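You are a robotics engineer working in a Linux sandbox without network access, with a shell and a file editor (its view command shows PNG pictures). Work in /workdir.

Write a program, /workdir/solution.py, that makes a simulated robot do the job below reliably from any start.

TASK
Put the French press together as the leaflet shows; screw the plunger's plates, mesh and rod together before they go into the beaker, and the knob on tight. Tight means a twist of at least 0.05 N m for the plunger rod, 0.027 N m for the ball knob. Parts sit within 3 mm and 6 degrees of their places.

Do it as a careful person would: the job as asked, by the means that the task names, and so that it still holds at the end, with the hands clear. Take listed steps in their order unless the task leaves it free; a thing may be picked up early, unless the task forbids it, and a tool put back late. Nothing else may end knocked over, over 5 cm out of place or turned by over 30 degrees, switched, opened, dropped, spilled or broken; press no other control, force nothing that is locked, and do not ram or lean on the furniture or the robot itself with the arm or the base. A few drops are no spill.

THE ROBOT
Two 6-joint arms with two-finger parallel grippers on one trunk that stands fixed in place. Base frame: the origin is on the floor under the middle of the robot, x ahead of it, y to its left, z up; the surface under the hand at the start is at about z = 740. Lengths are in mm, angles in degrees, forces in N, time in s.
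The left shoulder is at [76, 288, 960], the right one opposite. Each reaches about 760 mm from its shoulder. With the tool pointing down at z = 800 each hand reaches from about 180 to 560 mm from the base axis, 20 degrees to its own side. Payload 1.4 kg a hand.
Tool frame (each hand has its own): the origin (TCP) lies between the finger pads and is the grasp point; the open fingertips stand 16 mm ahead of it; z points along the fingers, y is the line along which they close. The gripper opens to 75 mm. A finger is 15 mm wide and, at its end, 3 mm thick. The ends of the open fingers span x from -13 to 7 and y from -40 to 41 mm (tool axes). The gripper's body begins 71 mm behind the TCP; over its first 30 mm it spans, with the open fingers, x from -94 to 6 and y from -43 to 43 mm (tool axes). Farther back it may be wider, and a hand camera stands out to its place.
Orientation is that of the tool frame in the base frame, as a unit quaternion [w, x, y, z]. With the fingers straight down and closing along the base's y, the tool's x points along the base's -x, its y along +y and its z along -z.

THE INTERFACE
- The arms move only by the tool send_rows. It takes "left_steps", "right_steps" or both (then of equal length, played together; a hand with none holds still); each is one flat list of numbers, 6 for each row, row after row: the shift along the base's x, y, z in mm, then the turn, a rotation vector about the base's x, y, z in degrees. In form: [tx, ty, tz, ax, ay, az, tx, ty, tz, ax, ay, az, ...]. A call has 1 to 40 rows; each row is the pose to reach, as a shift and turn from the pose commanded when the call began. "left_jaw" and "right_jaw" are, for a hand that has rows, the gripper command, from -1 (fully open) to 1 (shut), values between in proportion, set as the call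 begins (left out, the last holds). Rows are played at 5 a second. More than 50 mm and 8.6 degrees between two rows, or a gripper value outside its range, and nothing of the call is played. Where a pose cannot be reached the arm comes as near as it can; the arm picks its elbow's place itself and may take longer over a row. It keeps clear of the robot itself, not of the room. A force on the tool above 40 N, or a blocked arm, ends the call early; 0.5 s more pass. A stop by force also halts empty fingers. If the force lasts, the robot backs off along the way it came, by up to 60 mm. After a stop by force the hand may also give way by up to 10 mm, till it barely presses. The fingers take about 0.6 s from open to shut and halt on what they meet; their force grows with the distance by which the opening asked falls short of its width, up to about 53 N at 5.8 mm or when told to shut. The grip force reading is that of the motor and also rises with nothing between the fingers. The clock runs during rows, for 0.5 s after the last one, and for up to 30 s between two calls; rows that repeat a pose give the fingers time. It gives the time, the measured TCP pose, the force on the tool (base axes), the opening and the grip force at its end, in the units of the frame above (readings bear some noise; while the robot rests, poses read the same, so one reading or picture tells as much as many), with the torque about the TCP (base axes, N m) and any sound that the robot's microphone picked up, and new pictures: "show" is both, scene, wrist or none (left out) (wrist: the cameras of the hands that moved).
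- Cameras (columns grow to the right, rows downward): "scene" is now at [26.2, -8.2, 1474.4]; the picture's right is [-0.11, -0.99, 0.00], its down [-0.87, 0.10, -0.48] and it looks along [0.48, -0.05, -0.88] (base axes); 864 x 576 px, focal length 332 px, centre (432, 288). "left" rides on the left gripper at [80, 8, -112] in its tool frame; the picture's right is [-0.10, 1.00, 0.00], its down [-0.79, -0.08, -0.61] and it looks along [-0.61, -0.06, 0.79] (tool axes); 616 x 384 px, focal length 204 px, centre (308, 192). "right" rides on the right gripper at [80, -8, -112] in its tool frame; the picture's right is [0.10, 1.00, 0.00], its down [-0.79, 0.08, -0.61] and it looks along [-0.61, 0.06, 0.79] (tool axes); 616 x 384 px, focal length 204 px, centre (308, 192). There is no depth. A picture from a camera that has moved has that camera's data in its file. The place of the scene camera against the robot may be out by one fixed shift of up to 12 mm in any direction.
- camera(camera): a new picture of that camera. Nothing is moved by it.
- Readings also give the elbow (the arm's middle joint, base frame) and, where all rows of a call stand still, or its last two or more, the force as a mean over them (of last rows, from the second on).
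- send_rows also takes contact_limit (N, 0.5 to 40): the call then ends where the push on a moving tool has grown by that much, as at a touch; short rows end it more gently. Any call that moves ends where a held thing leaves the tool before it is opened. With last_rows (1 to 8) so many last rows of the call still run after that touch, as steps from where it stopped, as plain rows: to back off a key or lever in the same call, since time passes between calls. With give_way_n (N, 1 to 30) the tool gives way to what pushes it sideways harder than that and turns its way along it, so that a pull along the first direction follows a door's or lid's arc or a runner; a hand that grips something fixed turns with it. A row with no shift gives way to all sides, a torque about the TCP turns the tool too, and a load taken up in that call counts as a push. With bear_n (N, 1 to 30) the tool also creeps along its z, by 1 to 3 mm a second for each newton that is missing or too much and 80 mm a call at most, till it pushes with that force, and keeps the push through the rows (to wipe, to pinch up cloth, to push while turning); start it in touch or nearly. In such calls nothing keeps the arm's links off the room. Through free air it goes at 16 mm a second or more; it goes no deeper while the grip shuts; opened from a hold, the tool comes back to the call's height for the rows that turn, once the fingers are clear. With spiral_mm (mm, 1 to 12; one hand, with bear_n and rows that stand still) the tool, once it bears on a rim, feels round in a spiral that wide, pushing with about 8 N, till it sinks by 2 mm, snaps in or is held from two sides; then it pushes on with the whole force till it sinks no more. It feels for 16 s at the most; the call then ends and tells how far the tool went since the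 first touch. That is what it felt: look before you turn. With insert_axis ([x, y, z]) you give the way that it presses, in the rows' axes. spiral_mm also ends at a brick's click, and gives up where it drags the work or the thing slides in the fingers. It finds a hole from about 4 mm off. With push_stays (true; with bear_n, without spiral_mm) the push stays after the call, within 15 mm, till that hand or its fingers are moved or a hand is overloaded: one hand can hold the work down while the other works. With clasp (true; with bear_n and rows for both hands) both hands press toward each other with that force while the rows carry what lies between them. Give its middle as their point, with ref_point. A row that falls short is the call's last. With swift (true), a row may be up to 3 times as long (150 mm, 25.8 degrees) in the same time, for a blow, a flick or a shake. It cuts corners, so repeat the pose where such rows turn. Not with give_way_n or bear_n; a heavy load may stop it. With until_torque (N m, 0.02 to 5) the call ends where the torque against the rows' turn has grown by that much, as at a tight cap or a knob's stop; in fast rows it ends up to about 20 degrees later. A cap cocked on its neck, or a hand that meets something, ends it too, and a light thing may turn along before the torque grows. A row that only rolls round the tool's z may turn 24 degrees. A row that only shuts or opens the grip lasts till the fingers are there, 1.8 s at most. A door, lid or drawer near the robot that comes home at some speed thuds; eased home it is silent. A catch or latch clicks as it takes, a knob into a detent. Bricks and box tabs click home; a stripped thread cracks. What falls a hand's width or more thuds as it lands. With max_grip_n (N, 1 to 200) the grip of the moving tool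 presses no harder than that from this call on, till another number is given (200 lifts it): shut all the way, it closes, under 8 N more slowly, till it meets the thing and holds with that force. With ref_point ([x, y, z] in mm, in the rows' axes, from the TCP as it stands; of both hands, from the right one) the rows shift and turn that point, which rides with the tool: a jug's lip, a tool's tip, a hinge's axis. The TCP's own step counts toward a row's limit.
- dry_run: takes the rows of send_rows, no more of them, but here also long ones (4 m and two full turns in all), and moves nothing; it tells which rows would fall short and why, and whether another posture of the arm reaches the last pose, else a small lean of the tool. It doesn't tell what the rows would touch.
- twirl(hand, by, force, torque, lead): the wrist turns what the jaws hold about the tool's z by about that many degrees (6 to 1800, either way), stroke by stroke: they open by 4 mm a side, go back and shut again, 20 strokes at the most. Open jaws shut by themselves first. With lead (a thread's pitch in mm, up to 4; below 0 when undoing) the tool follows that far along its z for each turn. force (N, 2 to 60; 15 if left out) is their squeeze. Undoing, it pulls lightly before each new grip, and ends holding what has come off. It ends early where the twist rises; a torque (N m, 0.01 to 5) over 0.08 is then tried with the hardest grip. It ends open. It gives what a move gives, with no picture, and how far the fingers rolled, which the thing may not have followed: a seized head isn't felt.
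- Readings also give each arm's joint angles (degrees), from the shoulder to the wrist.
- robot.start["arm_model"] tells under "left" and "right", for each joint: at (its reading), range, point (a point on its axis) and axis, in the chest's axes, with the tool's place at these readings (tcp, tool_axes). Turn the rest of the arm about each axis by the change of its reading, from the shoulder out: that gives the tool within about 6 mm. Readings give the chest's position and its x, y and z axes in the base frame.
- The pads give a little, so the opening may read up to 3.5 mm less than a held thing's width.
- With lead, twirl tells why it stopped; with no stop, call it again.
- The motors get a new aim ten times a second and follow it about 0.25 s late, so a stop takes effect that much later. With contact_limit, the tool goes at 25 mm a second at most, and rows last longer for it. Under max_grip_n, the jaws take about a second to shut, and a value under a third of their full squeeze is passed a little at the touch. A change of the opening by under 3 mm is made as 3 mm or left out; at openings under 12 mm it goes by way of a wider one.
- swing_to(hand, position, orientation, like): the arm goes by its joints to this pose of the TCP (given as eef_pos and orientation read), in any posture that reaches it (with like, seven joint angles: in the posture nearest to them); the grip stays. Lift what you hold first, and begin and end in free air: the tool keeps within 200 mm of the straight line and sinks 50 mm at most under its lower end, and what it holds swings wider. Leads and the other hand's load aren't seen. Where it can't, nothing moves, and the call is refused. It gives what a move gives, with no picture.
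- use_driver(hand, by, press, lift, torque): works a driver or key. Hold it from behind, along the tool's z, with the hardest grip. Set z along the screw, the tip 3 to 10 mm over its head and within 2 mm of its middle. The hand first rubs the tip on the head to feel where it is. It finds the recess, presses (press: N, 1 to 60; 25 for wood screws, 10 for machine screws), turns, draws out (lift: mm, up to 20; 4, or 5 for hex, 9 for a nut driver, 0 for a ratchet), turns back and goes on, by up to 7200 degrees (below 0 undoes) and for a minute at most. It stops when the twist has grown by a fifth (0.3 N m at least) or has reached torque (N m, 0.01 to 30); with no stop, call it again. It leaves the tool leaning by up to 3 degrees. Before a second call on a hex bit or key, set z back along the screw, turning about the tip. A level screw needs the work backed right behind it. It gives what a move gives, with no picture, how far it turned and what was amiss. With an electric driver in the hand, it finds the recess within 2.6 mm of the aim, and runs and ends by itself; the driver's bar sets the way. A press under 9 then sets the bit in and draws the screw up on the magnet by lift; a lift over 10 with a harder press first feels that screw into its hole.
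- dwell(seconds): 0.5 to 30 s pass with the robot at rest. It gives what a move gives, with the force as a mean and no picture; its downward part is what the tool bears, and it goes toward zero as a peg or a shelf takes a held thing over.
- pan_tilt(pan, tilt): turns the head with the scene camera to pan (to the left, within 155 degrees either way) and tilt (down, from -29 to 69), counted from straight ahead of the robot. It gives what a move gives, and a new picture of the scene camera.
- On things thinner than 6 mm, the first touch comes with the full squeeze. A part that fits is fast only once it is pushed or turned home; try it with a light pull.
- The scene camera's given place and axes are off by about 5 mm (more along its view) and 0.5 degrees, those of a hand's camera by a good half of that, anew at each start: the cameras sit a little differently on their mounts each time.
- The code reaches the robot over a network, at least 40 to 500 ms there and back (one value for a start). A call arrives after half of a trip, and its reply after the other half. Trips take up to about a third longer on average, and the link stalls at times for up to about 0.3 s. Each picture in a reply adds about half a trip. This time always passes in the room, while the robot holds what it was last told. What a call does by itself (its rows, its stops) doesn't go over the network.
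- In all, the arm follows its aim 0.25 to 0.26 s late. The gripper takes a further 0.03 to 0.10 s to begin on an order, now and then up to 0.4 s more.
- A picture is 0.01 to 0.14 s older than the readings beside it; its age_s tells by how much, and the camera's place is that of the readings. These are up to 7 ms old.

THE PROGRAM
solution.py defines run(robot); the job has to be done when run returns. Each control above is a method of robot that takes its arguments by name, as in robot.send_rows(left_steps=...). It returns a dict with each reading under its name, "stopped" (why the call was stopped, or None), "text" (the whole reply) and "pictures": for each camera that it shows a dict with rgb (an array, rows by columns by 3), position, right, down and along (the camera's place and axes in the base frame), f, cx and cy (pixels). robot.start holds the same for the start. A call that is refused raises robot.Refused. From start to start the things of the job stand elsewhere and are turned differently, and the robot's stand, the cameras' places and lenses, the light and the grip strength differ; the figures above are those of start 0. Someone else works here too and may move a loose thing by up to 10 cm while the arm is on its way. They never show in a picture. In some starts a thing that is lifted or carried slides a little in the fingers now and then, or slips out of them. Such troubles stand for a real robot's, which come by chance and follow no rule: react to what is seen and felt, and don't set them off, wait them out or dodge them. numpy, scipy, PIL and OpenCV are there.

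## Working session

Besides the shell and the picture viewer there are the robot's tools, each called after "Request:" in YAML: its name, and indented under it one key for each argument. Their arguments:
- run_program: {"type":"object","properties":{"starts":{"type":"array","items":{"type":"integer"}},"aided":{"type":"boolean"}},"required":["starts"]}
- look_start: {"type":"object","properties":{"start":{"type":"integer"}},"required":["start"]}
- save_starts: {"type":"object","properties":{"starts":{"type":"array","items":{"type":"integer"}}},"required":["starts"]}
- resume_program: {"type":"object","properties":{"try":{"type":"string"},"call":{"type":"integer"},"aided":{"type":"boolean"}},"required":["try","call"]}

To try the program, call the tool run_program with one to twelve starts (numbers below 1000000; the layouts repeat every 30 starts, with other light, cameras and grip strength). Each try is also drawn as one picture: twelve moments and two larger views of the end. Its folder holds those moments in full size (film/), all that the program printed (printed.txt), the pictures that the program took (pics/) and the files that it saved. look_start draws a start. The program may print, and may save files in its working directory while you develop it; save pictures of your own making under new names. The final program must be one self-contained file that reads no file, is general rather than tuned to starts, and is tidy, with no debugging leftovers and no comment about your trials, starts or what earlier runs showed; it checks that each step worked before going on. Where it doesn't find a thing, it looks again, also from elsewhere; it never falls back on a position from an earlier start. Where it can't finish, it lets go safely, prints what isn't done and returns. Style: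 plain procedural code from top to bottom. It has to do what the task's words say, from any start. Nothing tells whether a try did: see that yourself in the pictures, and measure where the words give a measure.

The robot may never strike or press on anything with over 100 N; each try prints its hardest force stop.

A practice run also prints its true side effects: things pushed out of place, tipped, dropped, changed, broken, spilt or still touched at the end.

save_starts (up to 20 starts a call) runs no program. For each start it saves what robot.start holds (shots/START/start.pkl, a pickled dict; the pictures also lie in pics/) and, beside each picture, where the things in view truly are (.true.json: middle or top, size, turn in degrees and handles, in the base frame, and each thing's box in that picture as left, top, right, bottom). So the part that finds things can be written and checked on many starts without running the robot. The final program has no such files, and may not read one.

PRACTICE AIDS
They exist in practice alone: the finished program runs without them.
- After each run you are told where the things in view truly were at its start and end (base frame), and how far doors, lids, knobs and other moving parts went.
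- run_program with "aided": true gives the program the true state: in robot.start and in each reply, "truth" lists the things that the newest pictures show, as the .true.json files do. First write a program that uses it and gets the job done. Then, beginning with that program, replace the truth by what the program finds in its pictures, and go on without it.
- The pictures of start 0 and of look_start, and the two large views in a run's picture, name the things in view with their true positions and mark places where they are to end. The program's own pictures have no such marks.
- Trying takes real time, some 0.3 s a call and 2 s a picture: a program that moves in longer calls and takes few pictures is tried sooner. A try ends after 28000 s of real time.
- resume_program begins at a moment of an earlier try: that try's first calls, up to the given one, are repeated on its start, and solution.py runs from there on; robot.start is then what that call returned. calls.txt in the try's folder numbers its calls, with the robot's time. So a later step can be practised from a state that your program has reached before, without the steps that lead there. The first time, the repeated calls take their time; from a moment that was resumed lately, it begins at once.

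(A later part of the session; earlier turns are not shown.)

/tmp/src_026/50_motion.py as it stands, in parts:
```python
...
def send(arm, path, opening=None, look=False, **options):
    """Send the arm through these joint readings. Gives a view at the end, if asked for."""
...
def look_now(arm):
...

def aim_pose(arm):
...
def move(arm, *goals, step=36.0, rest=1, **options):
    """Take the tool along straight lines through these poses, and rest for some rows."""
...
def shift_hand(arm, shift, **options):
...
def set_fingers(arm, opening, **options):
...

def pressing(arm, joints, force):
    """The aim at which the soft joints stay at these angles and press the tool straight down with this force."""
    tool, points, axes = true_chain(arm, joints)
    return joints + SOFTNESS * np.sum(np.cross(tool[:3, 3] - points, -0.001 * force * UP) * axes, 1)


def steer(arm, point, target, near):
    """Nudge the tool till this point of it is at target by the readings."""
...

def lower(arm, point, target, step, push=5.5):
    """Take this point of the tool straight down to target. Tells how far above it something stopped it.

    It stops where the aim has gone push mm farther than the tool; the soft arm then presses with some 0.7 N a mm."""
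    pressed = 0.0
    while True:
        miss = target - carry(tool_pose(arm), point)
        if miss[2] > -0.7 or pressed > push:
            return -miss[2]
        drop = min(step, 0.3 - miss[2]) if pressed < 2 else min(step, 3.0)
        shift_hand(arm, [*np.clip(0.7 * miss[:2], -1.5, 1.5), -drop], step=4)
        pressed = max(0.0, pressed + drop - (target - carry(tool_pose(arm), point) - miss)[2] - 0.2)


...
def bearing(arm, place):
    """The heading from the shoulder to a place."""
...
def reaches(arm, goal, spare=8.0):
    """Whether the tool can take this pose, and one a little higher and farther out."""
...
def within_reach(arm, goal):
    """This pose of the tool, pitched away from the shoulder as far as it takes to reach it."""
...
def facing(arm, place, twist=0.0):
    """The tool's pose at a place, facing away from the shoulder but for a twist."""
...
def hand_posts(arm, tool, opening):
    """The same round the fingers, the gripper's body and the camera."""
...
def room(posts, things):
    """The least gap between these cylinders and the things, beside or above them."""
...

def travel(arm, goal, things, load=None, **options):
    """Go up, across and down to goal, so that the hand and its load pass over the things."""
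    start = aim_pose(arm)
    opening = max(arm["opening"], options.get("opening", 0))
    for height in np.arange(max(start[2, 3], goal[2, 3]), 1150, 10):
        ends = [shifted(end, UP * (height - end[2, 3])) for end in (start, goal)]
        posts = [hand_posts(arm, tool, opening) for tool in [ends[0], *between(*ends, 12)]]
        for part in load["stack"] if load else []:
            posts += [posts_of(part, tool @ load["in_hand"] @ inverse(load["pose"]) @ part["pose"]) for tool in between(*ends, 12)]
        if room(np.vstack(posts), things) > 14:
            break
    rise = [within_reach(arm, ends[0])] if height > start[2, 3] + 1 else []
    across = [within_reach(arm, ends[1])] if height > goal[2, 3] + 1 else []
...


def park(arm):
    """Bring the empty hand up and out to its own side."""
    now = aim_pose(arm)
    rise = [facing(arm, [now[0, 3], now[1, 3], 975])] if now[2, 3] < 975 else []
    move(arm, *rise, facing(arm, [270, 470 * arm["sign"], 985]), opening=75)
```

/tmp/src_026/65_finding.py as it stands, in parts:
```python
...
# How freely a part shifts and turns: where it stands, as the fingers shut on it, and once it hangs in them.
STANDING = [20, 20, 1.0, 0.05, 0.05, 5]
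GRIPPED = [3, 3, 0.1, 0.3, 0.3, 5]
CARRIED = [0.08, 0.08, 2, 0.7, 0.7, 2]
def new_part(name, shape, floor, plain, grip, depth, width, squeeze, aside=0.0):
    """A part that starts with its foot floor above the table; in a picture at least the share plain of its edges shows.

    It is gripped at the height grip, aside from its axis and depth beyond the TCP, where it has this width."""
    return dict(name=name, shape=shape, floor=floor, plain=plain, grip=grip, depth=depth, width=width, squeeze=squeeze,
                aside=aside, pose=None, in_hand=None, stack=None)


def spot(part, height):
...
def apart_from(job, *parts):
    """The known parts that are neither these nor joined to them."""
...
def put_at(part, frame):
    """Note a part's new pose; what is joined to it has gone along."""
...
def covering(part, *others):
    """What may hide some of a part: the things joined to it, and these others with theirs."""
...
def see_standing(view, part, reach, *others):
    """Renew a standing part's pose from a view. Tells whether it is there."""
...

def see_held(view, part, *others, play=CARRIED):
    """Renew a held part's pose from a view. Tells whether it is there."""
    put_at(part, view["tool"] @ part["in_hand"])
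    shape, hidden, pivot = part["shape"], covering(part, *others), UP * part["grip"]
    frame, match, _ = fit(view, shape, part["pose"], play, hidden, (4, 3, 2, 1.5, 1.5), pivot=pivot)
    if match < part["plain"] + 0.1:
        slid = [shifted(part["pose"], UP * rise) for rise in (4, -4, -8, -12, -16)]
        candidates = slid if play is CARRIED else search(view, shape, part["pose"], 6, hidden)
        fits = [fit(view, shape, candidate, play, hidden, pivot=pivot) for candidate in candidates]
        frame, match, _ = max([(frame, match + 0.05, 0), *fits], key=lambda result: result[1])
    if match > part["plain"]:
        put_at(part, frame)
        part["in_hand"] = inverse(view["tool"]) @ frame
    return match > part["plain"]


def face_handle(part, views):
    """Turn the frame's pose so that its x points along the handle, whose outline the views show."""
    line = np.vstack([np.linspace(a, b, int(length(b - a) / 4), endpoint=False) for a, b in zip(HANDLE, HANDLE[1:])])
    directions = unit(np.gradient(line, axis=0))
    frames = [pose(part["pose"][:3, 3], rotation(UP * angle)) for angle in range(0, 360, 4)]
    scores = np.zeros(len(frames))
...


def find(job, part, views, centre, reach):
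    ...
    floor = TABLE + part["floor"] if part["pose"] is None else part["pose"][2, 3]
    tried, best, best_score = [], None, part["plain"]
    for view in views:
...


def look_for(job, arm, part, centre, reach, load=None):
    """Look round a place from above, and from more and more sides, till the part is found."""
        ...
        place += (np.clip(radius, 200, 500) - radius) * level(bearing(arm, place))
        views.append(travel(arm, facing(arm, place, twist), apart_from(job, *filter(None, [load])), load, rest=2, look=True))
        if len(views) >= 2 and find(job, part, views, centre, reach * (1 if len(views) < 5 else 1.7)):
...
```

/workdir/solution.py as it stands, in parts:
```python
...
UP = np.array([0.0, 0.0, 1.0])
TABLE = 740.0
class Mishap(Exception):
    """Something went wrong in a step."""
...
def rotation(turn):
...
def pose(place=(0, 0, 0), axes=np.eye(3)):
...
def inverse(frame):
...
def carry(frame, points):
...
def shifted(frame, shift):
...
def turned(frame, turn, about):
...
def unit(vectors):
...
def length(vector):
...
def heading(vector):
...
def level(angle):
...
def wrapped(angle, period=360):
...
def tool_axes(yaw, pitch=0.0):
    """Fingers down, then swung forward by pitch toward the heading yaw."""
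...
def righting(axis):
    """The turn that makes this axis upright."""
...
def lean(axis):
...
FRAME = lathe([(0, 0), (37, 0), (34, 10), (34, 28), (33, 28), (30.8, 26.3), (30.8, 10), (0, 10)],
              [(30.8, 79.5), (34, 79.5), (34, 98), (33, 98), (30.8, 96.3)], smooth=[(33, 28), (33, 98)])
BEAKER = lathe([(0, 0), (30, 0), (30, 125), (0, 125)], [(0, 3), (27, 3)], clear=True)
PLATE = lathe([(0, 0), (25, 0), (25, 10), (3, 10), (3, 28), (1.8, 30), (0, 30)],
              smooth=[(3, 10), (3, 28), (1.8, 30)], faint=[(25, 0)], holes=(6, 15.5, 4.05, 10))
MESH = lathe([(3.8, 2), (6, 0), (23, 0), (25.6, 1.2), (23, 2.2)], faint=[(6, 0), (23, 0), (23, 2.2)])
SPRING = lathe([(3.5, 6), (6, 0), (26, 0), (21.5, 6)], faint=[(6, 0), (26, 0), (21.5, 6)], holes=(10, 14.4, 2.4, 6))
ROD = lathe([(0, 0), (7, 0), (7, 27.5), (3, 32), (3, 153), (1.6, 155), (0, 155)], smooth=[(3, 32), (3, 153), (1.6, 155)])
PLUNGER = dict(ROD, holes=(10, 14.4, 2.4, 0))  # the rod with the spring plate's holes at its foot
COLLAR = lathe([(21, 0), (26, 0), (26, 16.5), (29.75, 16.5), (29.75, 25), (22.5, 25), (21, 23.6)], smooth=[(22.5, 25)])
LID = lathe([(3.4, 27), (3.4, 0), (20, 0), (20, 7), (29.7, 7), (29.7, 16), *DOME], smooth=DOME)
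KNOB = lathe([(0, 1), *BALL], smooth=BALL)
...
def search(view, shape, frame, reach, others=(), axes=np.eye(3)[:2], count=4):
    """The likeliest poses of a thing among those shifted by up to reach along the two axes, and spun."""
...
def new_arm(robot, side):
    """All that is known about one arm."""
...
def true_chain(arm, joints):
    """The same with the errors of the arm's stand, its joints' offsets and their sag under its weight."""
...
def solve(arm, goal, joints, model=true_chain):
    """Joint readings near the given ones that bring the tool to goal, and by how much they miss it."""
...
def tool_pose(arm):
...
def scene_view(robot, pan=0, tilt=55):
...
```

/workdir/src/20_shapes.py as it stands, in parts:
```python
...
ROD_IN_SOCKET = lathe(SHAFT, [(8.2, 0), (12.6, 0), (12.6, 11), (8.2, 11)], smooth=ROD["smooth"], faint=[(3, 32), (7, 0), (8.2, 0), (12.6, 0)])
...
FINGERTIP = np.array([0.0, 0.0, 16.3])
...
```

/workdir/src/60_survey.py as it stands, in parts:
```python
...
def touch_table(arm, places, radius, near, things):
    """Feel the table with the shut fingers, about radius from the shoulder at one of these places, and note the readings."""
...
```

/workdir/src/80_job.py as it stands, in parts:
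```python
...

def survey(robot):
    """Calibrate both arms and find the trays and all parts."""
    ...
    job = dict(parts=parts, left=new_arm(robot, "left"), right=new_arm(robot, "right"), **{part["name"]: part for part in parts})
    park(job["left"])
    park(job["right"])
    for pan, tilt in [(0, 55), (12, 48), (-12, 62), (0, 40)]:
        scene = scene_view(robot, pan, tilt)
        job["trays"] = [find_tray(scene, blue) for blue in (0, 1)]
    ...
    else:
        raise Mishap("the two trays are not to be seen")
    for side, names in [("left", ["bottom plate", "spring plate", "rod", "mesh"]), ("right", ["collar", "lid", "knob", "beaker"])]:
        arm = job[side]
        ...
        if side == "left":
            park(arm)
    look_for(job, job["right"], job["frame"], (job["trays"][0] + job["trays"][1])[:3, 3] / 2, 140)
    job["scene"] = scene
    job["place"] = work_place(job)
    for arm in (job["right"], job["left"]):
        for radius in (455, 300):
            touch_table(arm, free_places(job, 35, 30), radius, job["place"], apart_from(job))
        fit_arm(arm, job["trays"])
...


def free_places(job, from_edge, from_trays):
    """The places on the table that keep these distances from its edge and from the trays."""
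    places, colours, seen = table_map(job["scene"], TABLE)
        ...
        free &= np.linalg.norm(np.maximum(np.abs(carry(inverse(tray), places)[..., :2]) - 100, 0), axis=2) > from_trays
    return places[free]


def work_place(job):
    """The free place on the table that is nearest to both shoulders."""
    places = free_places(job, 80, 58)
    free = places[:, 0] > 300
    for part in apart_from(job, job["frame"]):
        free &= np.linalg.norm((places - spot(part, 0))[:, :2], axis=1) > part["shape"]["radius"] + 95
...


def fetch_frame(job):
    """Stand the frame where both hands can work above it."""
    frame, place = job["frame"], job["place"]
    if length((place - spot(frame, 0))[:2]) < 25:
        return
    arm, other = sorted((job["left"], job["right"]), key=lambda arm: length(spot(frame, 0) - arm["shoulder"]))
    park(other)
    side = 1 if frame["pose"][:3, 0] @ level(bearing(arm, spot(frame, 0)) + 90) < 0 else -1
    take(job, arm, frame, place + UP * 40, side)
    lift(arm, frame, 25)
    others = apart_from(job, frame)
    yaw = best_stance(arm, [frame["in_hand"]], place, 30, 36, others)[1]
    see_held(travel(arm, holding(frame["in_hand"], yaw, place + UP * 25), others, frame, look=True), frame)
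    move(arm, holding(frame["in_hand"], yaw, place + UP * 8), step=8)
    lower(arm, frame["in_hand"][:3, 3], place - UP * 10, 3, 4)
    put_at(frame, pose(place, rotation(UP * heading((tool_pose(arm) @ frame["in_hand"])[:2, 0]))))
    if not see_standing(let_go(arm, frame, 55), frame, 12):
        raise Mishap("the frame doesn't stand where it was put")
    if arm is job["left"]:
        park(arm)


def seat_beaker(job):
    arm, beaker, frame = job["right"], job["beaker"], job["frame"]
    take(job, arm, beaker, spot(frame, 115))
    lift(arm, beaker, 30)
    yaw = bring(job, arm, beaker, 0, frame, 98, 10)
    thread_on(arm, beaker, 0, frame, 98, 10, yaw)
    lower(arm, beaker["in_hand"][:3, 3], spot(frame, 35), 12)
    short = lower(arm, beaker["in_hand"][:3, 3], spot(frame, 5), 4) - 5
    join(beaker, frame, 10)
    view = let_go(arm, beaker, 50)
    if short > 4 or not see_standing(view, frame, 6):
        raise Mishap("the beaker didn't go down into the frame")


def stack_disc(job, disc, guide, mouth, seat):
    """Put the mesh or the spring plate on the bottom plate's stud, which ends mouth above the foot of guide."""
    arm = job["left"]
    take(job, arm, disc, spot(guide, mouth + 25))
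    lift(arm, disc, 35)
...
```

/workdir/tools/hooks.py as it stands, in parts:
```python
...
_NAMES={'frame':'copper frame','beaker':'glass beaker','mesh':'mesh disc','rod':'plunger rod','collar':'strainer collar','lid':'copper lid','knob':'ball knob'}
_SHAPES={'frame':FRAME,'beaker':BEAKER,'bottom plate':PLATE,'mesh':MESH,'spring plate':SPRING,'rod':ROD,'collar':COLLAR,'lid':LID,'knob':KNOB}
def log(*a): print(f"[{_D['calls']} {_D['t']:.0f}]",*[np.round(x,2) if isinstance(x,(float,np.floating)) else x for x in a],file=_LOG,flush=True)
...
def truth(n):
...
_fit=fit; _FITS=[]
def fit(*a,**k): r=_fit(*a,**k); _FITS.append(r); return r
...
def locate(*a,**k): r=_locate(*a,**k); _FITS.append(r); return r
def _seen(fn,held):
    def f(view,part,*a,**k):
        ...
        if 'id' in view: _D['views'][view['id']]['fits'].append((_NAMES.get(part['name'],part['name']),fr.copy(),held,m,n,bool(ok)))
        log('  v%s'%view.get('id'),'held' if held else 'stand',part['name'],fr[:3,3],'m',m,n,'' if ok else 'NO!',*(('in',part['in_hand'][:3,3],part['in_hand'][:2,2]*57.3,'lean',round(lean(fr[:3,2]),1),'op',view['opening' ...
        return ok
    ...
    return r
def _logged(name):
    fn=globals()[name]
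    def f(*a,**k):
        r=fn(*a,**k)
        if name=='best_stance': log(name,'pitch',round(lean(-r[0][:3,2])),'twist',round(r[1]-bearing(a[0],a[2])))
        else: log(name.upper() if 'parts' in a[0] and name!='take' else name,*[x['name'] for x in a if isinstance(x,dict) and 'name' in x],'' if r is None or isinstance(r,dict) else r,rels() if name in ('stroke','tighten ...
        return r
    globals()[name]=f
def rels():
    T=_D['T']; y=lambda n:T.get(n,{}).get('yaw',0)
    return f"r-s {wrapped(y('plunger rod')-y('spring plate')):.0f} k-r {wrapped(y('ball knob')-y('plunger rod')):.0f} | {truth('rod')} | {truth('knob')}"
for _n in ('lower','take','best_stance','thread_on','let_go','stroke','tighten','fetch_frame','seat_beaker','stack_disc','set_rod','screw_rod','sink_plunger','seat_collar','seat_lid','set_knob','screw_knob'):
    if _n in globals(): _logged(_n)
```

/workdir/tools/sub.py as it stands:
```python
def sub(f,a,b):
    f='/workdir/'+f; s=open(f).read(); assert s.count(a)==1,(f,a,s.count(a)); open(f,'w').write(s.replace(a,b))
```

```bash
cd /workdir && python3 - <<'EOF'
exec(open('tools/sub.py').read())
sub('src/50_motion.py','''def lower(arm, point, target, step, push=5.5):
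    """Take this point of the tool straight down to target. Tells how far above it something stopped it.

    It stops where the aim has gone push mm farther than the tool; the soft arm then presses with some 0.7 N a mm."""
    pressed = 0.0
''','''def lower(arm, point, target, step, push):
    """Take this point of the tool straight down to target. Tells how far above it something stopped it.

    It stops where the aim has gone push mm farther than the tool; the soft arm then presses with some 0.7 N a mm."""
    pressed = -2.0  # the joints' play, till the tool has begun to sink
''')
sub('src/50_motion.py','''        pressed = max(0.0, pressed + drop - (target - carry(tool_pose(arm), point) - miss)[2] - 0.2)
''','''        sunk = (target - carry(tool_pose(arm), point) - miss)[2]
        pressed = drop - sunk + (0 if sunk > 0.7 * drop else pressed)
''')
sub('src/50_motion.py','''def pressing(''','''def grips(arm, width):
    return -4.5 < arm["opening"] - width < 3


def pressing(''')
sub('src/50_motion.py','''def travel(arm, goal, things, load=None, **options):
    """Go up, across and down to goal, so that the hand and its load pass over the things."""
    start = aim_pose(arm)
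''','''def travel(arm, goal, things, **options):
    """Go up, across and down to goal, so that the hand and its load pass over the things."""
    start, load = aim_pose(arm), arm["load"]
    things = [thing for thing in things if not load or thing["stack"] is not load["stack"]]
''')
sub('src/65_finding.py','STANDING = [20, 20, 1.0, 0.05, 0.05, 5]','STANDING = [20, 20, 0.02, 0.05, 0.05, 5]')
s=open('src/65_finding.py').read()
a=s.index('def see_held'); b=s.index('def face_handle')
s=s[:a]+'''def see_held(view, part, *others, play=CARRIED):
    """Renew a held part's pose from a view, also if it has slid or swung in the fingers. Tells whether it shows plainly."""
    put_at(part, view["tool"] @ part["in_hand"])
    shape, hidden, pivot = part["shape"], covering(part, *others), UP * part["grip"]
    frame, match, _ = fit(view, shape, part["pose"], play, hidden, (3, 2, 1.5, 1.5), pivot=pivot)
    if match < part["plain"] + 0.15:
        swing = view["tool"][:3, 1] * np.degrees(3.5 / max(shape["radius"], part["grip"]))
        candidates = [shifted(turned(part["pose"], swing * k, spot(part, part["grip"])), UP * rise)
                      for k in range(-3, 4) for rise in (4, 0, -4, -8, -12, -17)] if play is CARRIED else search(view, shape, part["pose"], 6, hidden)
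        fits = [fit(view, shape, candidate, play, hidden, (3, 2, 1.5), pivot=pivot) for candidate in candidates]
        other, better, _ = max(fits, key=lambda result: result[1])
        if better > max(match, part["plain"]) + 0.15:
            frame, match = other, better
    if match > part["plain"]:
        put_at(part, frame)
        part["in_hand"] = inverse(view["tool"]) @ frame
    return match > part["plain"]


'''+s[b:]
open('src/65_finding.py','w').write(s)
sub('src/65_finding.py','''tried, best, best_score = [], None, part["plain"]''','''tried, best, best_score = [], None, part["plain"] + 0.08''')
sub('src/65_finding.py','def look_for(job, arm, part, centre, reach, load=None):','def look_for(job, arm, part, centre, reach):')
sub('src/65_finding.py','apart_from(job, *filter(None, [load])), load, rest=2','apart_from(job), rest=2')
EOF
cat > src/70_skills.py <<'EOF'


# ---------------------------------------------------------------- taking, aiming and setting down

def planned_hold(part, pitch, side=1):
    """The pose that a part will have in a hand that takes it with this pitch."""
    axes = tool_axes(0, pitch)
    return inverse(pose([0, side * part["aside"], part["grip"]] - axes @ [-7 if part["aside"] else -2, 0, part["depth"]], axes))


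def holding(in_hand, yaw, place):
    """The pose of a tool that faces yaw and holds its load upright, with the foot at place."""
    up = in_hand[:3, 2]
    forward = unit(np.cross([0, 1, 0], up))
    axes = rotation(UP * yaw) @ np.array([forward, np.cross(up, forward), up])
    return pose(place - axes @ in_hand[:3, 3], axes)


def best_stance(arm, holds, place, rise, opening, things):
    """Of these holds, the first that reaches from place up by rise, and a yaw at which the hand has room."""
    options = []
    for twist in (0, 15, -15, 30, -30, 45, -45, 60, -60, 80, -80):
        yaw = bearing(arm, place) + twist
        for hold in holds:
            tool = holding(hold, yaw, place)
            if reaches(arm, shifted(tool, UP * rise)) and reaches(arm, tool):
                gap = room(hand_posts(arm, tool, opening), things)
                if gap > 14:
                    return hold, yaw
                options.append((gap - abs(twist) / 30, hold, yaw))
                break
    if not options or max(option[0] for option in options) < -4:
        raise Mishap(f"the {arm['side']} hand can't get at {np.round(place)}")
    return max(options, key=lambda option: option[0])[1:]


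def holds_for(arm, part, highest, side=1):
    """The ways to hold a part, by rising pitch, in which the hand can bring its foot to the place highest."""
    holds = [planned_hold(part, pitch, side) for pitch in range(0, 52, 3)]
    while holds and not reaches(arm, holding(holds[0], bearing(arm, highest), highest)):
        holds.pop(0)
    return holds


def come_down_on(job, arm, part, holds, opening):
    """Bring the open fingers round a part, looking on the way. Tells whether it was where it had been seen."""
    hold, yaw = best_stance(arm, holds, spot(part, 0), 60, opening, apart_from(job, part))
    above = holding(hold, yaw, spot(part, 60))
    if not see_standing(travel(arm, above, apart_from(job), opening=opening, rest=2, look=True), part, 16):
        return False
    if not see_standing(move(arm, holding(hold, yaw, spot(part, 34 if part["grip"] > 50 else 18)), rest=2, look=True), part, 4):
        return False
    goal = holding(hold, yaw, spot(part, 0))
    shift_hand(arm, goal[:3, 3] - tool_pose(arm)[:3, 3], step=8)
    steer(arm, np.zeros(3), goal[:3, 3], 1.0)
    return see_standing(look_now(arm), part, 3)


def take(job, arm, part, highest, side=1):
    """Grip a part so that its foot can be brought to the place highest, and see how it lies in the hand."""
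    opening = min(75, part["width"] + 32)
    for _ in range(4):
        if arm["load"] is part:
            return
        if come_down_on(job, arm, part, holds_for(arm, part, highest, side), opening):
            view = set_fingers(arm, 0, max_grip_n=part["squeeze"], look=True)
            if grips(arm, part["width"]):
                arm["load"], part["in_hand"] = part, inverse(view["tool"]) @ part["pose"]
                see_held(view, part, play=GRIPPED)
                return
            set_fingers(arm, opening)
        shift_hand(arm, UP * 25, step=10)
        look_for(job, arm, part, spot(part, 0), 115)
    raise Mishap(f"the {part['name']} can't be gripped")


def check_load(arm, view, *others):
    """Make sure that the load is still in the hand, and see how it lies there."""
    if not grips(arm, arm["load"]["width"]):
        raise Mishap(f"the {arm['load']['name']} has slipped out of the fingers")
    see_held(view, arm["load"], *others)


def lift(arm, height):
    shift_hand(arm, UP * 14, step=4)
    check_load(arm, shift_hand(arm, UP * (height - 6), step=10, look=True))


def bring(job, arm, tip, guide, mouth, seat):
    """Carry the load to above the part guide, turned so that the hand has room down to where it will sit. Gives that yaw."""
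    load = arm["load"]
    for _ in range(3):
        yaw = best_stance(arm, [load["in_hand"]], spot(guide, seat), mouth - tip - seat + 10, 75, apart_from(job, load, guide))[1]
        ahead = within_reach(arm, holding(load["in_hand"], yaw, spot(guide, mouth - tip + 25) + 30 * level(yaw)))
        view = travel(arm, ahead, apart_from(job), rest=2, look=True)
        check_load(arm, view)
        if see_standing(view, guide, 16, load):
            move(arm, holding(load["in_hand"], yaw, spot(guide, mouth - tip + 10)), step=10)
            return yaw
        look_for(job, arm, guide, spot(guide, 0), 115)
    raise Mishap(f"the {guide['name']} isn't where it was seen")


def align(arm, tip, guide, target):
    """Bring the point at height tip of the load to target, given from the foot of the standing part guide."""
    load = arm["load"]
    for _ in range(5):
        view = look_now(arm)
        check_load(arm, view, guide)
        see_standing(view, guide, 3, load)
        goal = spot(guide, 0) + target
        if lean(load["pose"][:3, 2]) > 1.2:
            move(arm, turned(aim_pose(arm), righting(load["pose"][:3, 2]), spot(load, tip)))
        elif length((goal - spot(load, tip)) * [1, 1, 0.4]) < 0.9:
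            return
        steer(arm, carry(load["in_hand"], UP * tip), goal, 0.7)


def feel_down(arm, tip, guide, target, step, push):
    """Lower the load's point at height tip toward target. Gives the height that it gets to; both count from guide's foot."""
    return target[2] + lower(arm, carry(arm["load"]["in_hand"], UP * tip), spot(guide, 0) + target, step, push)


def thread_on(arm, tip, guide, mouth, least, most, yaw, push):
    """Lower the load's point at height tip through the mouth of guide, by least to most; where it catches, try beside.

    Tells how deep it went."""
    load = arm["load"]
    for ahead, left in [(0, 0), (0, 0), (1.4, 0), (-1.4, 0), (0, 1.4), (0, -1.4), (2.6, 0), (-2.6, 0), (1.5, 1.8), (-1.5, 1.8),
                        (1.5, -1.8), (-1.5, -1.8)]:
        beside = ahead * level(yaw) + left * level(yaw + 90)
        align(arm, tip, guide, beside + UP * (mouth + 4))
        depth = mouth - feel_down(arm, tip, guide, beside + UP * (mouth - most), 2.5, push)
        if depth > least:
            check_load(arm, look_now(arm), guide)
            if lean(load["pose"][:3, 2]) < 7:
                return depth
        elif abs(depth) > 1:
            sight = carry(load["in_hand"], UP * tip) - (arm["mount"] @ arm["given_mount"])[:3, 3]
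            load["in_hand"] = shifted(load["in_hand"], sight * np.clip(-depth, -4, 4) / abs(sight @ load["in_hand"][:3, 2]))
        steer(arm, carry(load["in_hand"], UP * tip), spot(guide, mouth + 6), 2)
    raise Mishap(f"the {load['name']} doesn't go onto the {guide['name']}")


def set_home(arm, tip, guide, seat, step):
    """Lower the load till its point at height tip rests seat above the foot of guide."""
    feel_down(arm, tip, guide, UP * (seat + 12), step, 6)
    if feel_down(arm, tip, guide, UP * (seat - 8), 3, 5.5) > seat + 4.5:
        raise Mishap(f"the {arm['load']['name']} doesn't go home")


def let_go(arm, rise):
    """Take the push off, open the fingers and rise. Gives a view from there."""
    lag = (aim_pose(arm) - tool_pose(arm))[2, 3]
    shift_hand(arm, UP * max(0.0, -lag - 2))
    set_fingers(arm, min(75, arm["load"]["width"] + 16))
    arm["load"] = None
    return shift_hand(arm, UP * rise, step=10, rest=2, look=True)


def join(load, guide, seat):
    """Note that the load now sits on guide, with its foot seat above that part's foot."""
    put_at(load, pose(spot(guide, seat), rotation(UP * heading(load["pose"][:2, 0]))))
    stack = guide["stack"] + load["stack"]
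    for part in stack:
        part["stack"] = stack


def sits(view, part, guide, seat, margin=0.0):
    """Whether a view shows a part upright on guide, with its foot seat above that part's foot."""
    put_at(part, pose(spot(guide, seat), rotation(UP * heading(part["pose"][:2, 0]))))
    return locate(view, part["shape"], part["pose"], 5, STANDING, covering(part, guide))[1] > part["plain"] + margin


def pat_down(job, arm, part, opening):
    """Press a part flat with the fingertips, from a side at right angles to the one it was held from. Gives a view from above."""
    hold, yaw = pose(FINGERTIP, tool_axes(0)), bearing(arm, spot(part, 0))
    yaw = max((yaw + 80, yaw - 80), key=lambda yaw: room(hand_posts(arm, holding(hold, yaw, spot(part, 0)), opening), apart_from(job, part)))
    top = spot(part, part["shape"]["height"])
    travel(arm, within_reach(arm, holding(hold, yaw, top + UP * 28)), apart_from(job), opening=opening)
    steer(arm, FINGERTIP, top + UP * 24, 1.5)
    lower(arm, FINGERTIP, top - UP * 4, 4, 7)
    return shift_hand(arm, UP * 50, step=10, rest=2, look=True, opening=70)


# ---------------------------------------------------------------- screwing

def wrist_sweep(arm, part):
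    """A hold on a standing part, and the yaws between which the hand can turn it."""
    for half in (100, 90, 80, 65, 50):
        yaws = bearing(arm, spot(part, 0)) + np.linspace(half, -half, 9)
        for pitch in range(0, 22, 3):
            hold = planned_hold(part, pitch)
            if all(reaches(arm, holding(hold, yaw, spot(part, 0)), 4) for yaw in yaws[[4, 0, 8, 2, 6]]):
                return hold, yaws
    raise Mishap(f"the {arm['side']} hand can't turn the {part['name']} there")


def wind_to(arm, part, hold, yaw, **options):
    """Turn the open fingers round a part till the hand faces yaw."""
    now = heading(np.cross(aim_pose(arm)[:3, 1], UP))
    return move(arm, *[holding(hold, angle, spot(part, 0)) for angle in np.linspace(now, yaw, int(abs(yaw - now) / 25) + 2)[1:]], **options)


def grip_at(arm, part, guide, hold, yaw, width, squeeze):
    """Wind the open fingers to yaw, centre them on a part that stands on guide, and shut them."""
    if not see_standing(wind_to(arm, part, hold, yaw, rest=2, look=True), guide, 8):
        raise Mishap(f"the {guide['name']} isn't seen under the hand")
    steer(arm, hold[:3, 3], spot(part, 0), 1.0)
    set_fingers(arm, 0, max_grip_n=squeeze)
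    if not grips(arm, width):
        raise Mishap(f"the fingers missed the {part['name']}")


def run_down(arm, part, guide, seat, turns, squeeze):
    """With the open fingers round a part, spin it clockwise, stroke by stroke, down a thread of 1 mm pitch toward seat."""
    hold, yaws = wrist_sweep(arm, part)
    while part["turns"] < turns:
        grip_at(arm, part, guide, hold, yaws[0], part["width"], squeeze)
        sunk = carry(tool_pose(arm), hold[:3, 3])[2] - spot(part, 0)[2]
        move(arm, *[holding(hold, yaw, spot(part, sunk - 3)) for yaw in yaws])
        send(arm, [arm["aim"]] * 2, opening=part["width"] + 30)
        part["turns"] += (yaws[0] - yaws[-1]) / 360
        part["pose"][2, 3] = max(part["pose"][2, 3] - (yaws[0] - yaws[-1]) / 360, spot(guide, seat)[2])


def tighten(arm, part, guide, hold, yaw, width, force, torque):
    """Turn a part a short way while pressing it down, so that friction holds what it is screwed to.

    Tells whether the twist reached torque, or was so great that the holes of guide turned along."""
    grip_at(arm, part, guide, hold, yaw, width, 200)
    path, spin = [arm["aim"]], heading(guide["pose"][:2, 0])
    for angle in range(2, 29, 2):
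        path.append(solve(arm, turned(aim_pose(arm), -UP * angle, tool_pose(arm)[:3, 3]), path[-1])[0])
    send(arm, [pressing(arm, path[0], force * min(k / 7, 1)) for k in range(1, 10)])
    send(arm, [pressing(arm, joints, force) for joints in path], until_torque=torque)
    tight = arm["tight"]
    if not tight:
        send(arm, [pressing(arm, path[-1], force * k / 5) for k in range(4, -1, -1)])
    set_fingers(arm, width + 30)
    holes = guide["shape"]["holes"][0]
    if not tight and holes and see_standing(wind_to(arm, part, hold, yaw, rest=2, look=True), guide, 8):
        tight = abs(wrapped(heading(guide["pose"][:2, 0]) - spin, 360 / holes)) > 8
    return tight
EOF
python3 - <<'EOF'
s=open('/workdir/src/80_job.py').read()
a=s.index('def fetch_frame')
s=s[:a]+'''def fetch_frame(job):
    """Stand the frame where both hands can work above it."""
    frame, place = job["frame"], job["place"]
    arm, other = sorted((job["left"], job["right"]), key=lambda arm: (arm["load"] is None, length(spot(frame, 0) - arm["shoulder"])))
    if arm["load"] is None and length((place - spot(frame, 0))[:2]) < 25:
        return
    clear_away(other)
    side = 1 if frame["pose"][:3, 0] @ level(bearing(arm, spot(frame, 0)) + 90) < 0 else -1
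    take(job, arm, frame, place + UP * 40, side)
    lift(arm, 25)
    yaw = best_stance(arm, [frame["in_hand"]], place, 30, 36, apart_from(job, frame))[1]
    check_load(arm, travel(arm, holding(frame["in_hand"], yaw, place + UP * 25), apart_from(job), look=True))
    move(arm, holding(frame["in_hand"], yaw, place + UP * 8), step=8)
    lower(arm, frame["in_hand"][:3, 3], place - UP * 10, 3, 4)
    put_at(frame, pose(place, rotation(UP * heading((tool_pose(arm) @ frame["in_hand"])[:2, 0]))))
    if not see_standing(let_go(arm, 55), frame, 12):
        look_for(job, arm, frame, place, 60)


def seat_beaker(job):
    arm, beaker, frame = job["right"], job["beaker"], job["frame"]
    clear_away(job["left"])
    take(job, arm, beaker, spot(frame, 115))
    lift(arm, 30)
    yaw = bring(job, arm, 0, frame, 98, 10)
    thread_on(arm, 0, frame, 98, 5, 10, yaw, 5.5)
    set_home(arm, 0, frame, 10, 12)
    join(beaker, frame, 10)
    see_standing(let_go(arm, 50), frame, 6)


def stack_disc(job, disc, guide, mouth, seat):
    """Put the mesh or the spring plate on the bottom plate's stud, which ends mouth above the foot of guide."""
    arm = job["left"]
    clear_away(job["right"])
    take(job, arm, disc, spot(guide, mouth + 25))
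    lift(arm, 35)
    yaw = bring(job, arm, 0, guide, mouth, seat)
    thread_on(arm, 0, guide, mouth, 6, 12, yaw, 3)
    view = let_go(arm, 50)
    if not sits(view, disc, guide, seat, 0.12):
        view = pat_down(job, arm, disc, 28)
        if not sits(view, disc, guide, seat):
            raise Mishap(f"the {disc['name']} doesn't lie on the {guide['name']}")
    join(disc, guide, seat)
    see_standing(view, disc, 5)


def stack_mesh(job):
    stack_disc(job, job["mesh"], job["bottom plate"], 30, 10)


def stack_spring_plate(job):
    stack_disc(job, job["spring plate"], job["mesh"], 20, 2)


def set_rod(job):
    """Stand the rod on the stud, and leave the open fingers round it."""
    arm, rod, spring = job["left"], job["rod"], job["spring plate"]
    take(job, arm, rod, spot(spring, 43))
    rod["shape"] = ROD
    lift(arm, 35)
    yaw = bring(job, arm, 0, spring, 18, 6)
    if thread_on(arm, 0, spring, 18, 3, 15, yaw, 4) > 13:
        raise Mishap("the rod doesn't meet the stud")
    join(rod, spring, 12)
    let_go(arm, 0)


def screw_rod(job):
    """Run the rod down, then tighten it by its nut, with the hand leaning so that the shaft passes the palm."""
    arm, rod, spring = job["left"], job["rod"], job["spring plate"]
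    by_nut = planned_hold(dict(rod, grip=25), -48)
    for turns in (6.4, 7.3, 8.4, 10):
        run_down(arm, rod, spring, 6, turns, 200)
        by_shaft, yaws = wrist_sweep(arm, rod)
        yaw = bearing(arm, spot(rod, 0)) + 112
        wind_to(arm, rod, by_shaft, yaws[0], opening=44)
        see_standing(move(arm, holding(by_nut, yaw, spot(rod, 100)), look=True), spring, 8)
        see_standing(move(arm, holding(by_nut, yaw, spot(rod, 25)), step=10, look=True), spring, 8)
        tight = all([tighten(arm, rod, spring, by_nut, yaw, 14, force, torque) for force, torque in [(15, 0.07), (18, 0.085)]])
        move(arm, holding(by_nut, yaw, spot(rod, 100)), holding(by_shaft, yaws[0], spot(rod, 0)), step=12)
        if tight:
            wind_to(arm, rod, by_shaft, yaws[4])
            see_standing(shift_hand(arm, UP * 55, step=10, look=True), spring, 16)
            rod.update(shape=PLUNGER, pose=spring["pose"] @ pose(UP * 6), grip=115)
            return
    raise Mishap("the rod doesn't get tight")


def sink_plunger(job):
    arm, rod, frame = job["left"], job["rod"], job["frame"]
    take(job, arm, rod, spot(frame, 168))
    lift(arm, 35)
    yaw = bring(job, arm, -18, frame, 135, 31)
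    thread_on(arm, -18, frame, 135, 12, 22, yaw, 5.5)
    set_home(arm, -18, frame, 13, 10)
    join(rod, frame, 31)
    see_standing(let_go(arm, 62), frame, 16)


def seat_collar(job):
    arm, collar, frame = job["right"], job["collar"], job["frame"]
    clear_away(job["left"])
    take(job, arm, collar, spot(frame, 200))
    lift(arm, 30)
    yaw = bring(job, arm, 0, frame, 186, 118.5)
    move(arm, holding(collar["in_hand"], yaw, spot(frame, 145)), step=10)
    thread_on(arm, 0, frame, 135, 5, 10, yaw, 5.5)
    set_home(arm, 0, frame, 118.5, 4)
    view = let_go(arm, 72)
    if not sits(view, collar, frame, 118.5):
        raise Mishap("the collar doesn't sit in the beaker")
    join(collar, frame, 118.5)
    see_standing(view, collar, 5)


def seat_lid(job):
    arm, lid, collar = job["right"], job["lid"], job["collar"]
    take(job, arm, lid, spot(collar, 82))
    lift(arm, 30)
    yaw = bring(job, arm, 0, collar, 67.5, 18)
    thread_on(arm, 0, collar, 67.5, 6, 12, yaw, 4)
    set_home(arm, 0, collar, 18, 8)
    view = let_go(arm, 62)
    if not sits(view, lid, collar, 18):
        raise Mishap("the lid doesn't sit on the collar")
    join(lid, collar, 18)
    see_standing(view, lid, 5)


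def set_knob(job):
    """Stand the knob on the rod's tip, whose height is first felt with the flat beside the knob's hole."""
    arm, knob, lid = job["right"], job["knob"], job["lid"]
    take(job, arm, knob, spot(lid, 64))
    lift(arm, 30)
    yaw = bring(job, arm, 0, lid, 49.5, 40)
    beside = 5.3 * level(yaw + 90)
    align(arm, 0, lid, beside + UP * 55)
    mouth = feel_down(arm, 0, lid, beside + UP * 42, 2, 3)
    shift_hand(arm, UP * 10, step=5)
    if abs(mouth - 49.5) > 6 or thread_on(arm, 0, lid, mouth, 2, 8, yaw, 3) > 7:
        raise Mishap("the knob doesn't meet the rod's tip")
    join(knob, lid, 46)
    let_go(arm, 0)


def screw_knob(job):
    arm, knob, lid = job["right"], job["knob"], job["lid"]
    for turns in (6.4, 7.3, 8.4, 10):
        run_down(arm, knob, lid, 40, turns, 15)
        hold, yaws = wrist_sweep(arm, knob)
        if all([tighten(arm, knob, lid, hold, yaws[4] + 14, knob["width"], force, torque) for force, torque in [(14, 0.04), (17, 0.05)]]):
            view = shift_hand(arm, UP * 35, step=10, look=True)
            if see_standing(view, lid, 8) and sits(view, knob, lid, 40):
                return
            raise Mishap("the knob doesn't sit on the rod")
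    raise Mishap("the knob doesn't get tight")
'''
open('/workdir/src/80_job.py','w').write(s)
exec(open('/workdir/tools/sub.py').read())
import os; os.chdir('/workdir')
s=open('src/80_job.py').read()
a=s.index('def survey'); b=s.index('    park(job["left"])')
s=s[:a]+'''def new_job(robot):
    parts = [new_part("frame", FRAME, 0, 0.33, 89, 5, 5.5, 200, 32.4), new_part("beaker", BEAKER, 4, 0.28, 113, 4, 60, 25),
             new_part("bottom plate", PLATE, 4, 0.55, 5, 10, 50, 30), new_part("mesh", MESH, 16, 0.52, 1, 9, 51.5, 30),
             new_part("spring plate", SPRING, 16, 0.48, 3, 10, 52, 30), new_part("rod", ROD_IN_SOCKET, 4, 0.42, 125, 0, 6, 200),
             new_part("collar", COLLAR, 4, 0.3, 21, 12, 59.5, 25), new_part("lid", LID, 4, 0.48, 12, 10, 59.5, 25),
             new_part("knob", KNOB, 4, 0.48, 12.3, 6, 27.3, 200)]
    return dict(parts=parts, robot=robot, left=new_arm(robot, "left"), right=new_arm(robot, "right"), **{part["name"]: part for part in parts})


def survey(job):
    """Calibrate both arms and find the trays and all parts."""
'''+s[b:]
open('src/80_job.py','w').write(s)
sub('src/80_job.py','scene = scene_view(robot, pan, tilt)','scene = job["scene"] = scene_view(job["robot"], pan, tilt)')
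sub('src/80_job.py','    job["scene"] = scene\n','')
sub('src/80_job.py','''        park(arm)
    return job
''','''        if arm is job["right"]:
            park(arm)
''')
sub('src/80_job.py','["collar", "lid", "knob", "beaker"]','["lid", "collar", "knob", "beaker"]')
sub('src/80_job.py','''            touch_table(arm, free_places(job, 35, 30), radius, job["place"], apart_from(job))''','''            touch_table(arm, free_places(job, 35, 30, 255), radius, job["place"], apart_from(job))''')
sub('src/80_job.py','''def free_places(job, from_edge, from_trays):
    """The places on the table that keep these distances from its edge and from the trays."""''','''def free_places(job, from_edge, from_trays, from_robot):
    """The places on the table that keep these distances from its edge, from the trays and from the robot."""''')
sub('src/80_job.py','    return places[free]\n','    return places[free & (places[..., 0] > from_robot)]\n')
sub('src/80_job.py','''    places = free_places(job, 80, 58)
    free = places[:, 0] > 300
''','''    places = free_places(job, 80, 58, 300)
    free = np.ones(len(places), bool)
''')
sub('src/65_finding.py','''    return dict(name=name, shape=shape, floor=floor, plain=plain, grip=grip, depth=depth, width=width, squeeze=squeeze,
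                aside=aside, pose=None, in_hand=None, stack=None)
''','''    part = dict(name=name, shape=shape, floor=floor, plain=plain, grip=grip, depth=depth, width=width, squeeze=squeeze,
                aside=aside, pose=None, in_hand=None, turns=0.0)
    part["stack"] = [part]
    return part
''')
sub('src/50_motion.py','''    move(arm, *rise, facing(arm, [270, 470 * arm["sign"], 985]), opening=75)
''','''    move(arm, *rise, facing(arm, [270, 470 * arm["sign"], 985]), opening=75)


def clear_away(arm):
    """Park a hand that isn't out at its own side."""
    if tool_pose(arm)[1, 3] * arm["sign"] < 440 or tool_pose(arm)[2, 3] < 950:
        park(arm)
''')
EOF
cat > src/90_run.py <<'EOF'


STEPS = [(survey, "finding the parts"), (fetch_frame, "standing the frame within reach"), (seat_beaker, "the beaker in the frame"),
         (stack_mesh, "the mesh on the bottom plate"), (stack_spring_plate, "the spring plate on the mesh"),
         (set_rod, "the rod on the stud"), (screw_rod, "screwing the rod tight"), (sink_plunger, "the plunger in the beaker"),
         (seat_collar, "the collar in the beaker"), (seat_lid, "the lid on the collar"), (set_knob, "the knob on the rod"),
         (screw_knob, "screwing the knob tight")]


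def recover(job):
    """After a mishap: raise the hands that are at work, and look for what has slipped out."""
    for arm in (job["left"], job["right"]):
        load = arm["load"]
        if load and grips(arm, load["width"]):
            shift_hand(arm, UP * 25, step=5)
        elif load:
            arm["load"] = None
            put_at(load, pose([*carry(tool_pose(arm), load["in_hand"][:3, 3])[:2], TABLE + load["floor"]]))
            set_fingers(arm, 75)
            look_for(job, arm, load, spot(load, 0), 115)
        else:
            set_fingers(arm, 75)


def run(robot):
    job = new_job(robot)
    for number, (step, _) in enumerate(STEPS):
        for attempt in range(3):
            try:
                if attempt:
                    recover(job)
                step(job)
                break
            except (Mishap, robot.Refused) as trouble:
                print(trouble)
        else:
            print("Not done:", "; ".join(words for _, words in STEPS[number:]))
            return
    park(job["right"])
    print("The French press is together.")
EOF
python3 - <<'EOF'
import os; os.chdir('/workdir')
exec(open('tools/sub.py').read())
s=open('tools/hooks.py').read()
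a=s.index('def _logged')
s=s[:a]+'''def _logged(name):
    fn=globals()[name]
    def f(*a,**k):
        try: r=fn(*a,**k)
        except Exception as e:
            if 'parts' in a[0] and len(a)==1: log('!!!',name,repr(e),_tb.format_exc().split('\\n')[-7:-2] if not isinstance(e,Mishap) else '')
            raise
        if name=='best_stance': log(name,'pitch',round(lean(-r[0][:3,2])),'twist',round(r[1]-bearing(a[0],a[2])))
        elif name=='fit_arm': log(name,a[0]['offsets'],a[0]['stand'][:3,3],[t[:2,3] for t in r],[round(carry(true_chain(a[0],j)[0],FINGERTIP)[2],1) for j in a[0]['touches']])
        elif name=='touch_table': log(name,carry(true_chain(a[0],a[0]['touches'][-1])[0],FINGERTIP))
        else: log(name.upper() if 'parts' in a[0] and len(a)==1 else name,*[x['name'] for x in a if isinstance(x,dict) and 'name' in x],'' if r is None or isinstance(r,dict) else r,rels() if name in ('grip_at','tighten','screw_rod','screw_knob') else '')
        return r
    globals()[name]=f
def rels():
    T=_D['T']; y=lambda n:T.get(n,{}).get('yaw',0)
    return f"r-b {wrapped(y('plunger rod')-y('bottom plate')):.0f} k-r {wrapped(y('ball knob')-y('plunger rod')):.0f} | {truth('rod')} | {truth('knob')}"
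for _n in ['feel_down','take','best_stance','thread_on','let_go','grip_at','tighten','fit_arm','touch_table','sits','pat_down','recover']+[s.__name__ for s,_ in STEPS]:
    if _n in globals(): _logged(_n)
STEPS=[(globals()[s.__name__],w) for s,w in STEPS]
'''
s=s.replace("'rod':ROD,","'rod':ROD,'sock':ROD_IN_SOCKET,'plunger':PLUNGER,")
s=s.replace("""('y',round(heading(fr[:2,0])))),'|'""","""('y',round(heading(fr[:2,0])),'dz',round(_fit(view,part['shape'],fr,[20,20,5,.05,.05,5],covering(part,*a[1:]))[0][2,3]-fr[2,3],1))),'|'""")
open('tools/hooks.py','w').write(s)
EOF
python3 tools/build.py tools/hooks.py && python3 -m pyflakes solution.py | head; python3 -c "
import ast;ast.parse(open('/workdir/solution.py').read())"; cat tools/build.py; grep -n "travel(" src/*.py
```

```text
import glob,sys
s=''.join(open(f).read() for f in sorted(glob.glob('/workdir/src/*.py')))
for f in sys.argv[1:]: s+='\n'+open(f).read()
open('/workdir/solution.py','w').write(s.rstrip('\n')+'\n')
compile(s,'solution.py','exec')
src/50_motion.py:149:def travel(arm, goal, things, **options):
src/60_survey.py:102:            travel(arm, shifted(tool, UP * 22), things, opening=0)
src/65_finding.py:123:        views.append(travel(arm, facing(arm, place, twist), apart_from(job), rest=2, look=True))
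src/70_skills.py:49:    if not see_standing(travel(arm, above, apart_from(job), opening=opening, rest=2, look=True), part, 16):
src/70_skills.py:95:        view = travel(arm, ahead, apart_from(job), rest=2, look=True)
src/70_skills.py:180:    travel(arm, within_reach(arm, holding(hold, yaw, top + UP * 28)), apart_from(job), opening=opening)
src/80_job.py:76:    check_load(arm, travel(arm, holding(frame["in_hand"], yaw, place + UP * 25), apart_from(job), look=True))
python3.13: No module named pyflakes
```

```bash
cd /workdir && python3 - <<'EOF'
exec(open('tools/sub.py').read())
sub('src/70_skills.py','''    """Whether a view shows a part upright on guide, with its foot seat above that part's foot."""
    put_at(part, pose(spot(guide, seat), rotation(UP * heading(part["pose"][:2, 0]))))
    return locate(view, part["shape"], part["pose"], 5, STANDING, covering(part, guide))[1] > part["plain"] + margin
''','''    """Whether a view shows a part upright on guide, with its foot seat above that part's foot, and hiding any holes in it."""
    put_at(part, pose(spot(guide, seat), rotation(UP * heading(part["pose"][:2, 0]))))
    bare = locate(view, guide["shape"], guide["pose"], 5, STANDING)[1] if guide["shape"]["holes"][0] else 0
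    return locate(view, part["shape"], part["pose"], 5, STANDING, covering(part, guide))[1] > max(bare, part["plain"] + margin)
''')
EOF
cat > tools/names.py <<'EOF'
# crude check for undefined global names in solution.py
import ast,builtins,symtable
src=open('/workdir/solution.py').read(); top=symtable.symtable(src,'s','exec'); G={s.get_name() for s in top.get_symbols() if s.is_assigned() or s.is_imported() or s.is_namespace()}
used=set()
def walk(t):
    for s in t.get_symbols():
        if s.is_global() and s.is_referenced():
            used.add(s.get_name())
            if s.get_name() not in G and not hasattr(builtins,s.get_name()): print('undefined',s.get_name(),'in',t.get_name())
        elif t is not top and s.is_local() and not s.is_referenced() and not s.get_name().startswith(('_','.')) and not any(s.get_name() in [q.get_name() for q in c.get_symbols()] for c in t.get_children()): print('unused',s.get_name(),'in',t.get_name())
    for c in t.get_children(): walk(c)
walk(top); print('unused globals',G-used-{s.get_name() for s in top.get_symbols() if s.is_referenced()})
EOF
python3 tools/build.py && python3 tools/names.py; python3 tools/build.py tools/hooks.py
```

```text
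unused radius in arc
unused middle in arc
unused play in locate
unused across in fit_mount
unused along in fit_mount
unused start in send
unused opening in travel
unused part in travel
unused middle in calibrate
unused parts in apart_from
unused swing in see_held
unused others in find
unused part in holds_for
unused side in holds_for
unused part in wind_to
unused hold in wind_to
unused sunk in run_down
unused force in tighten
unused scene in survey
unused hold in screw_knob
unused yaws in screw_knob
unused globals {'on_level', 'run'}
```

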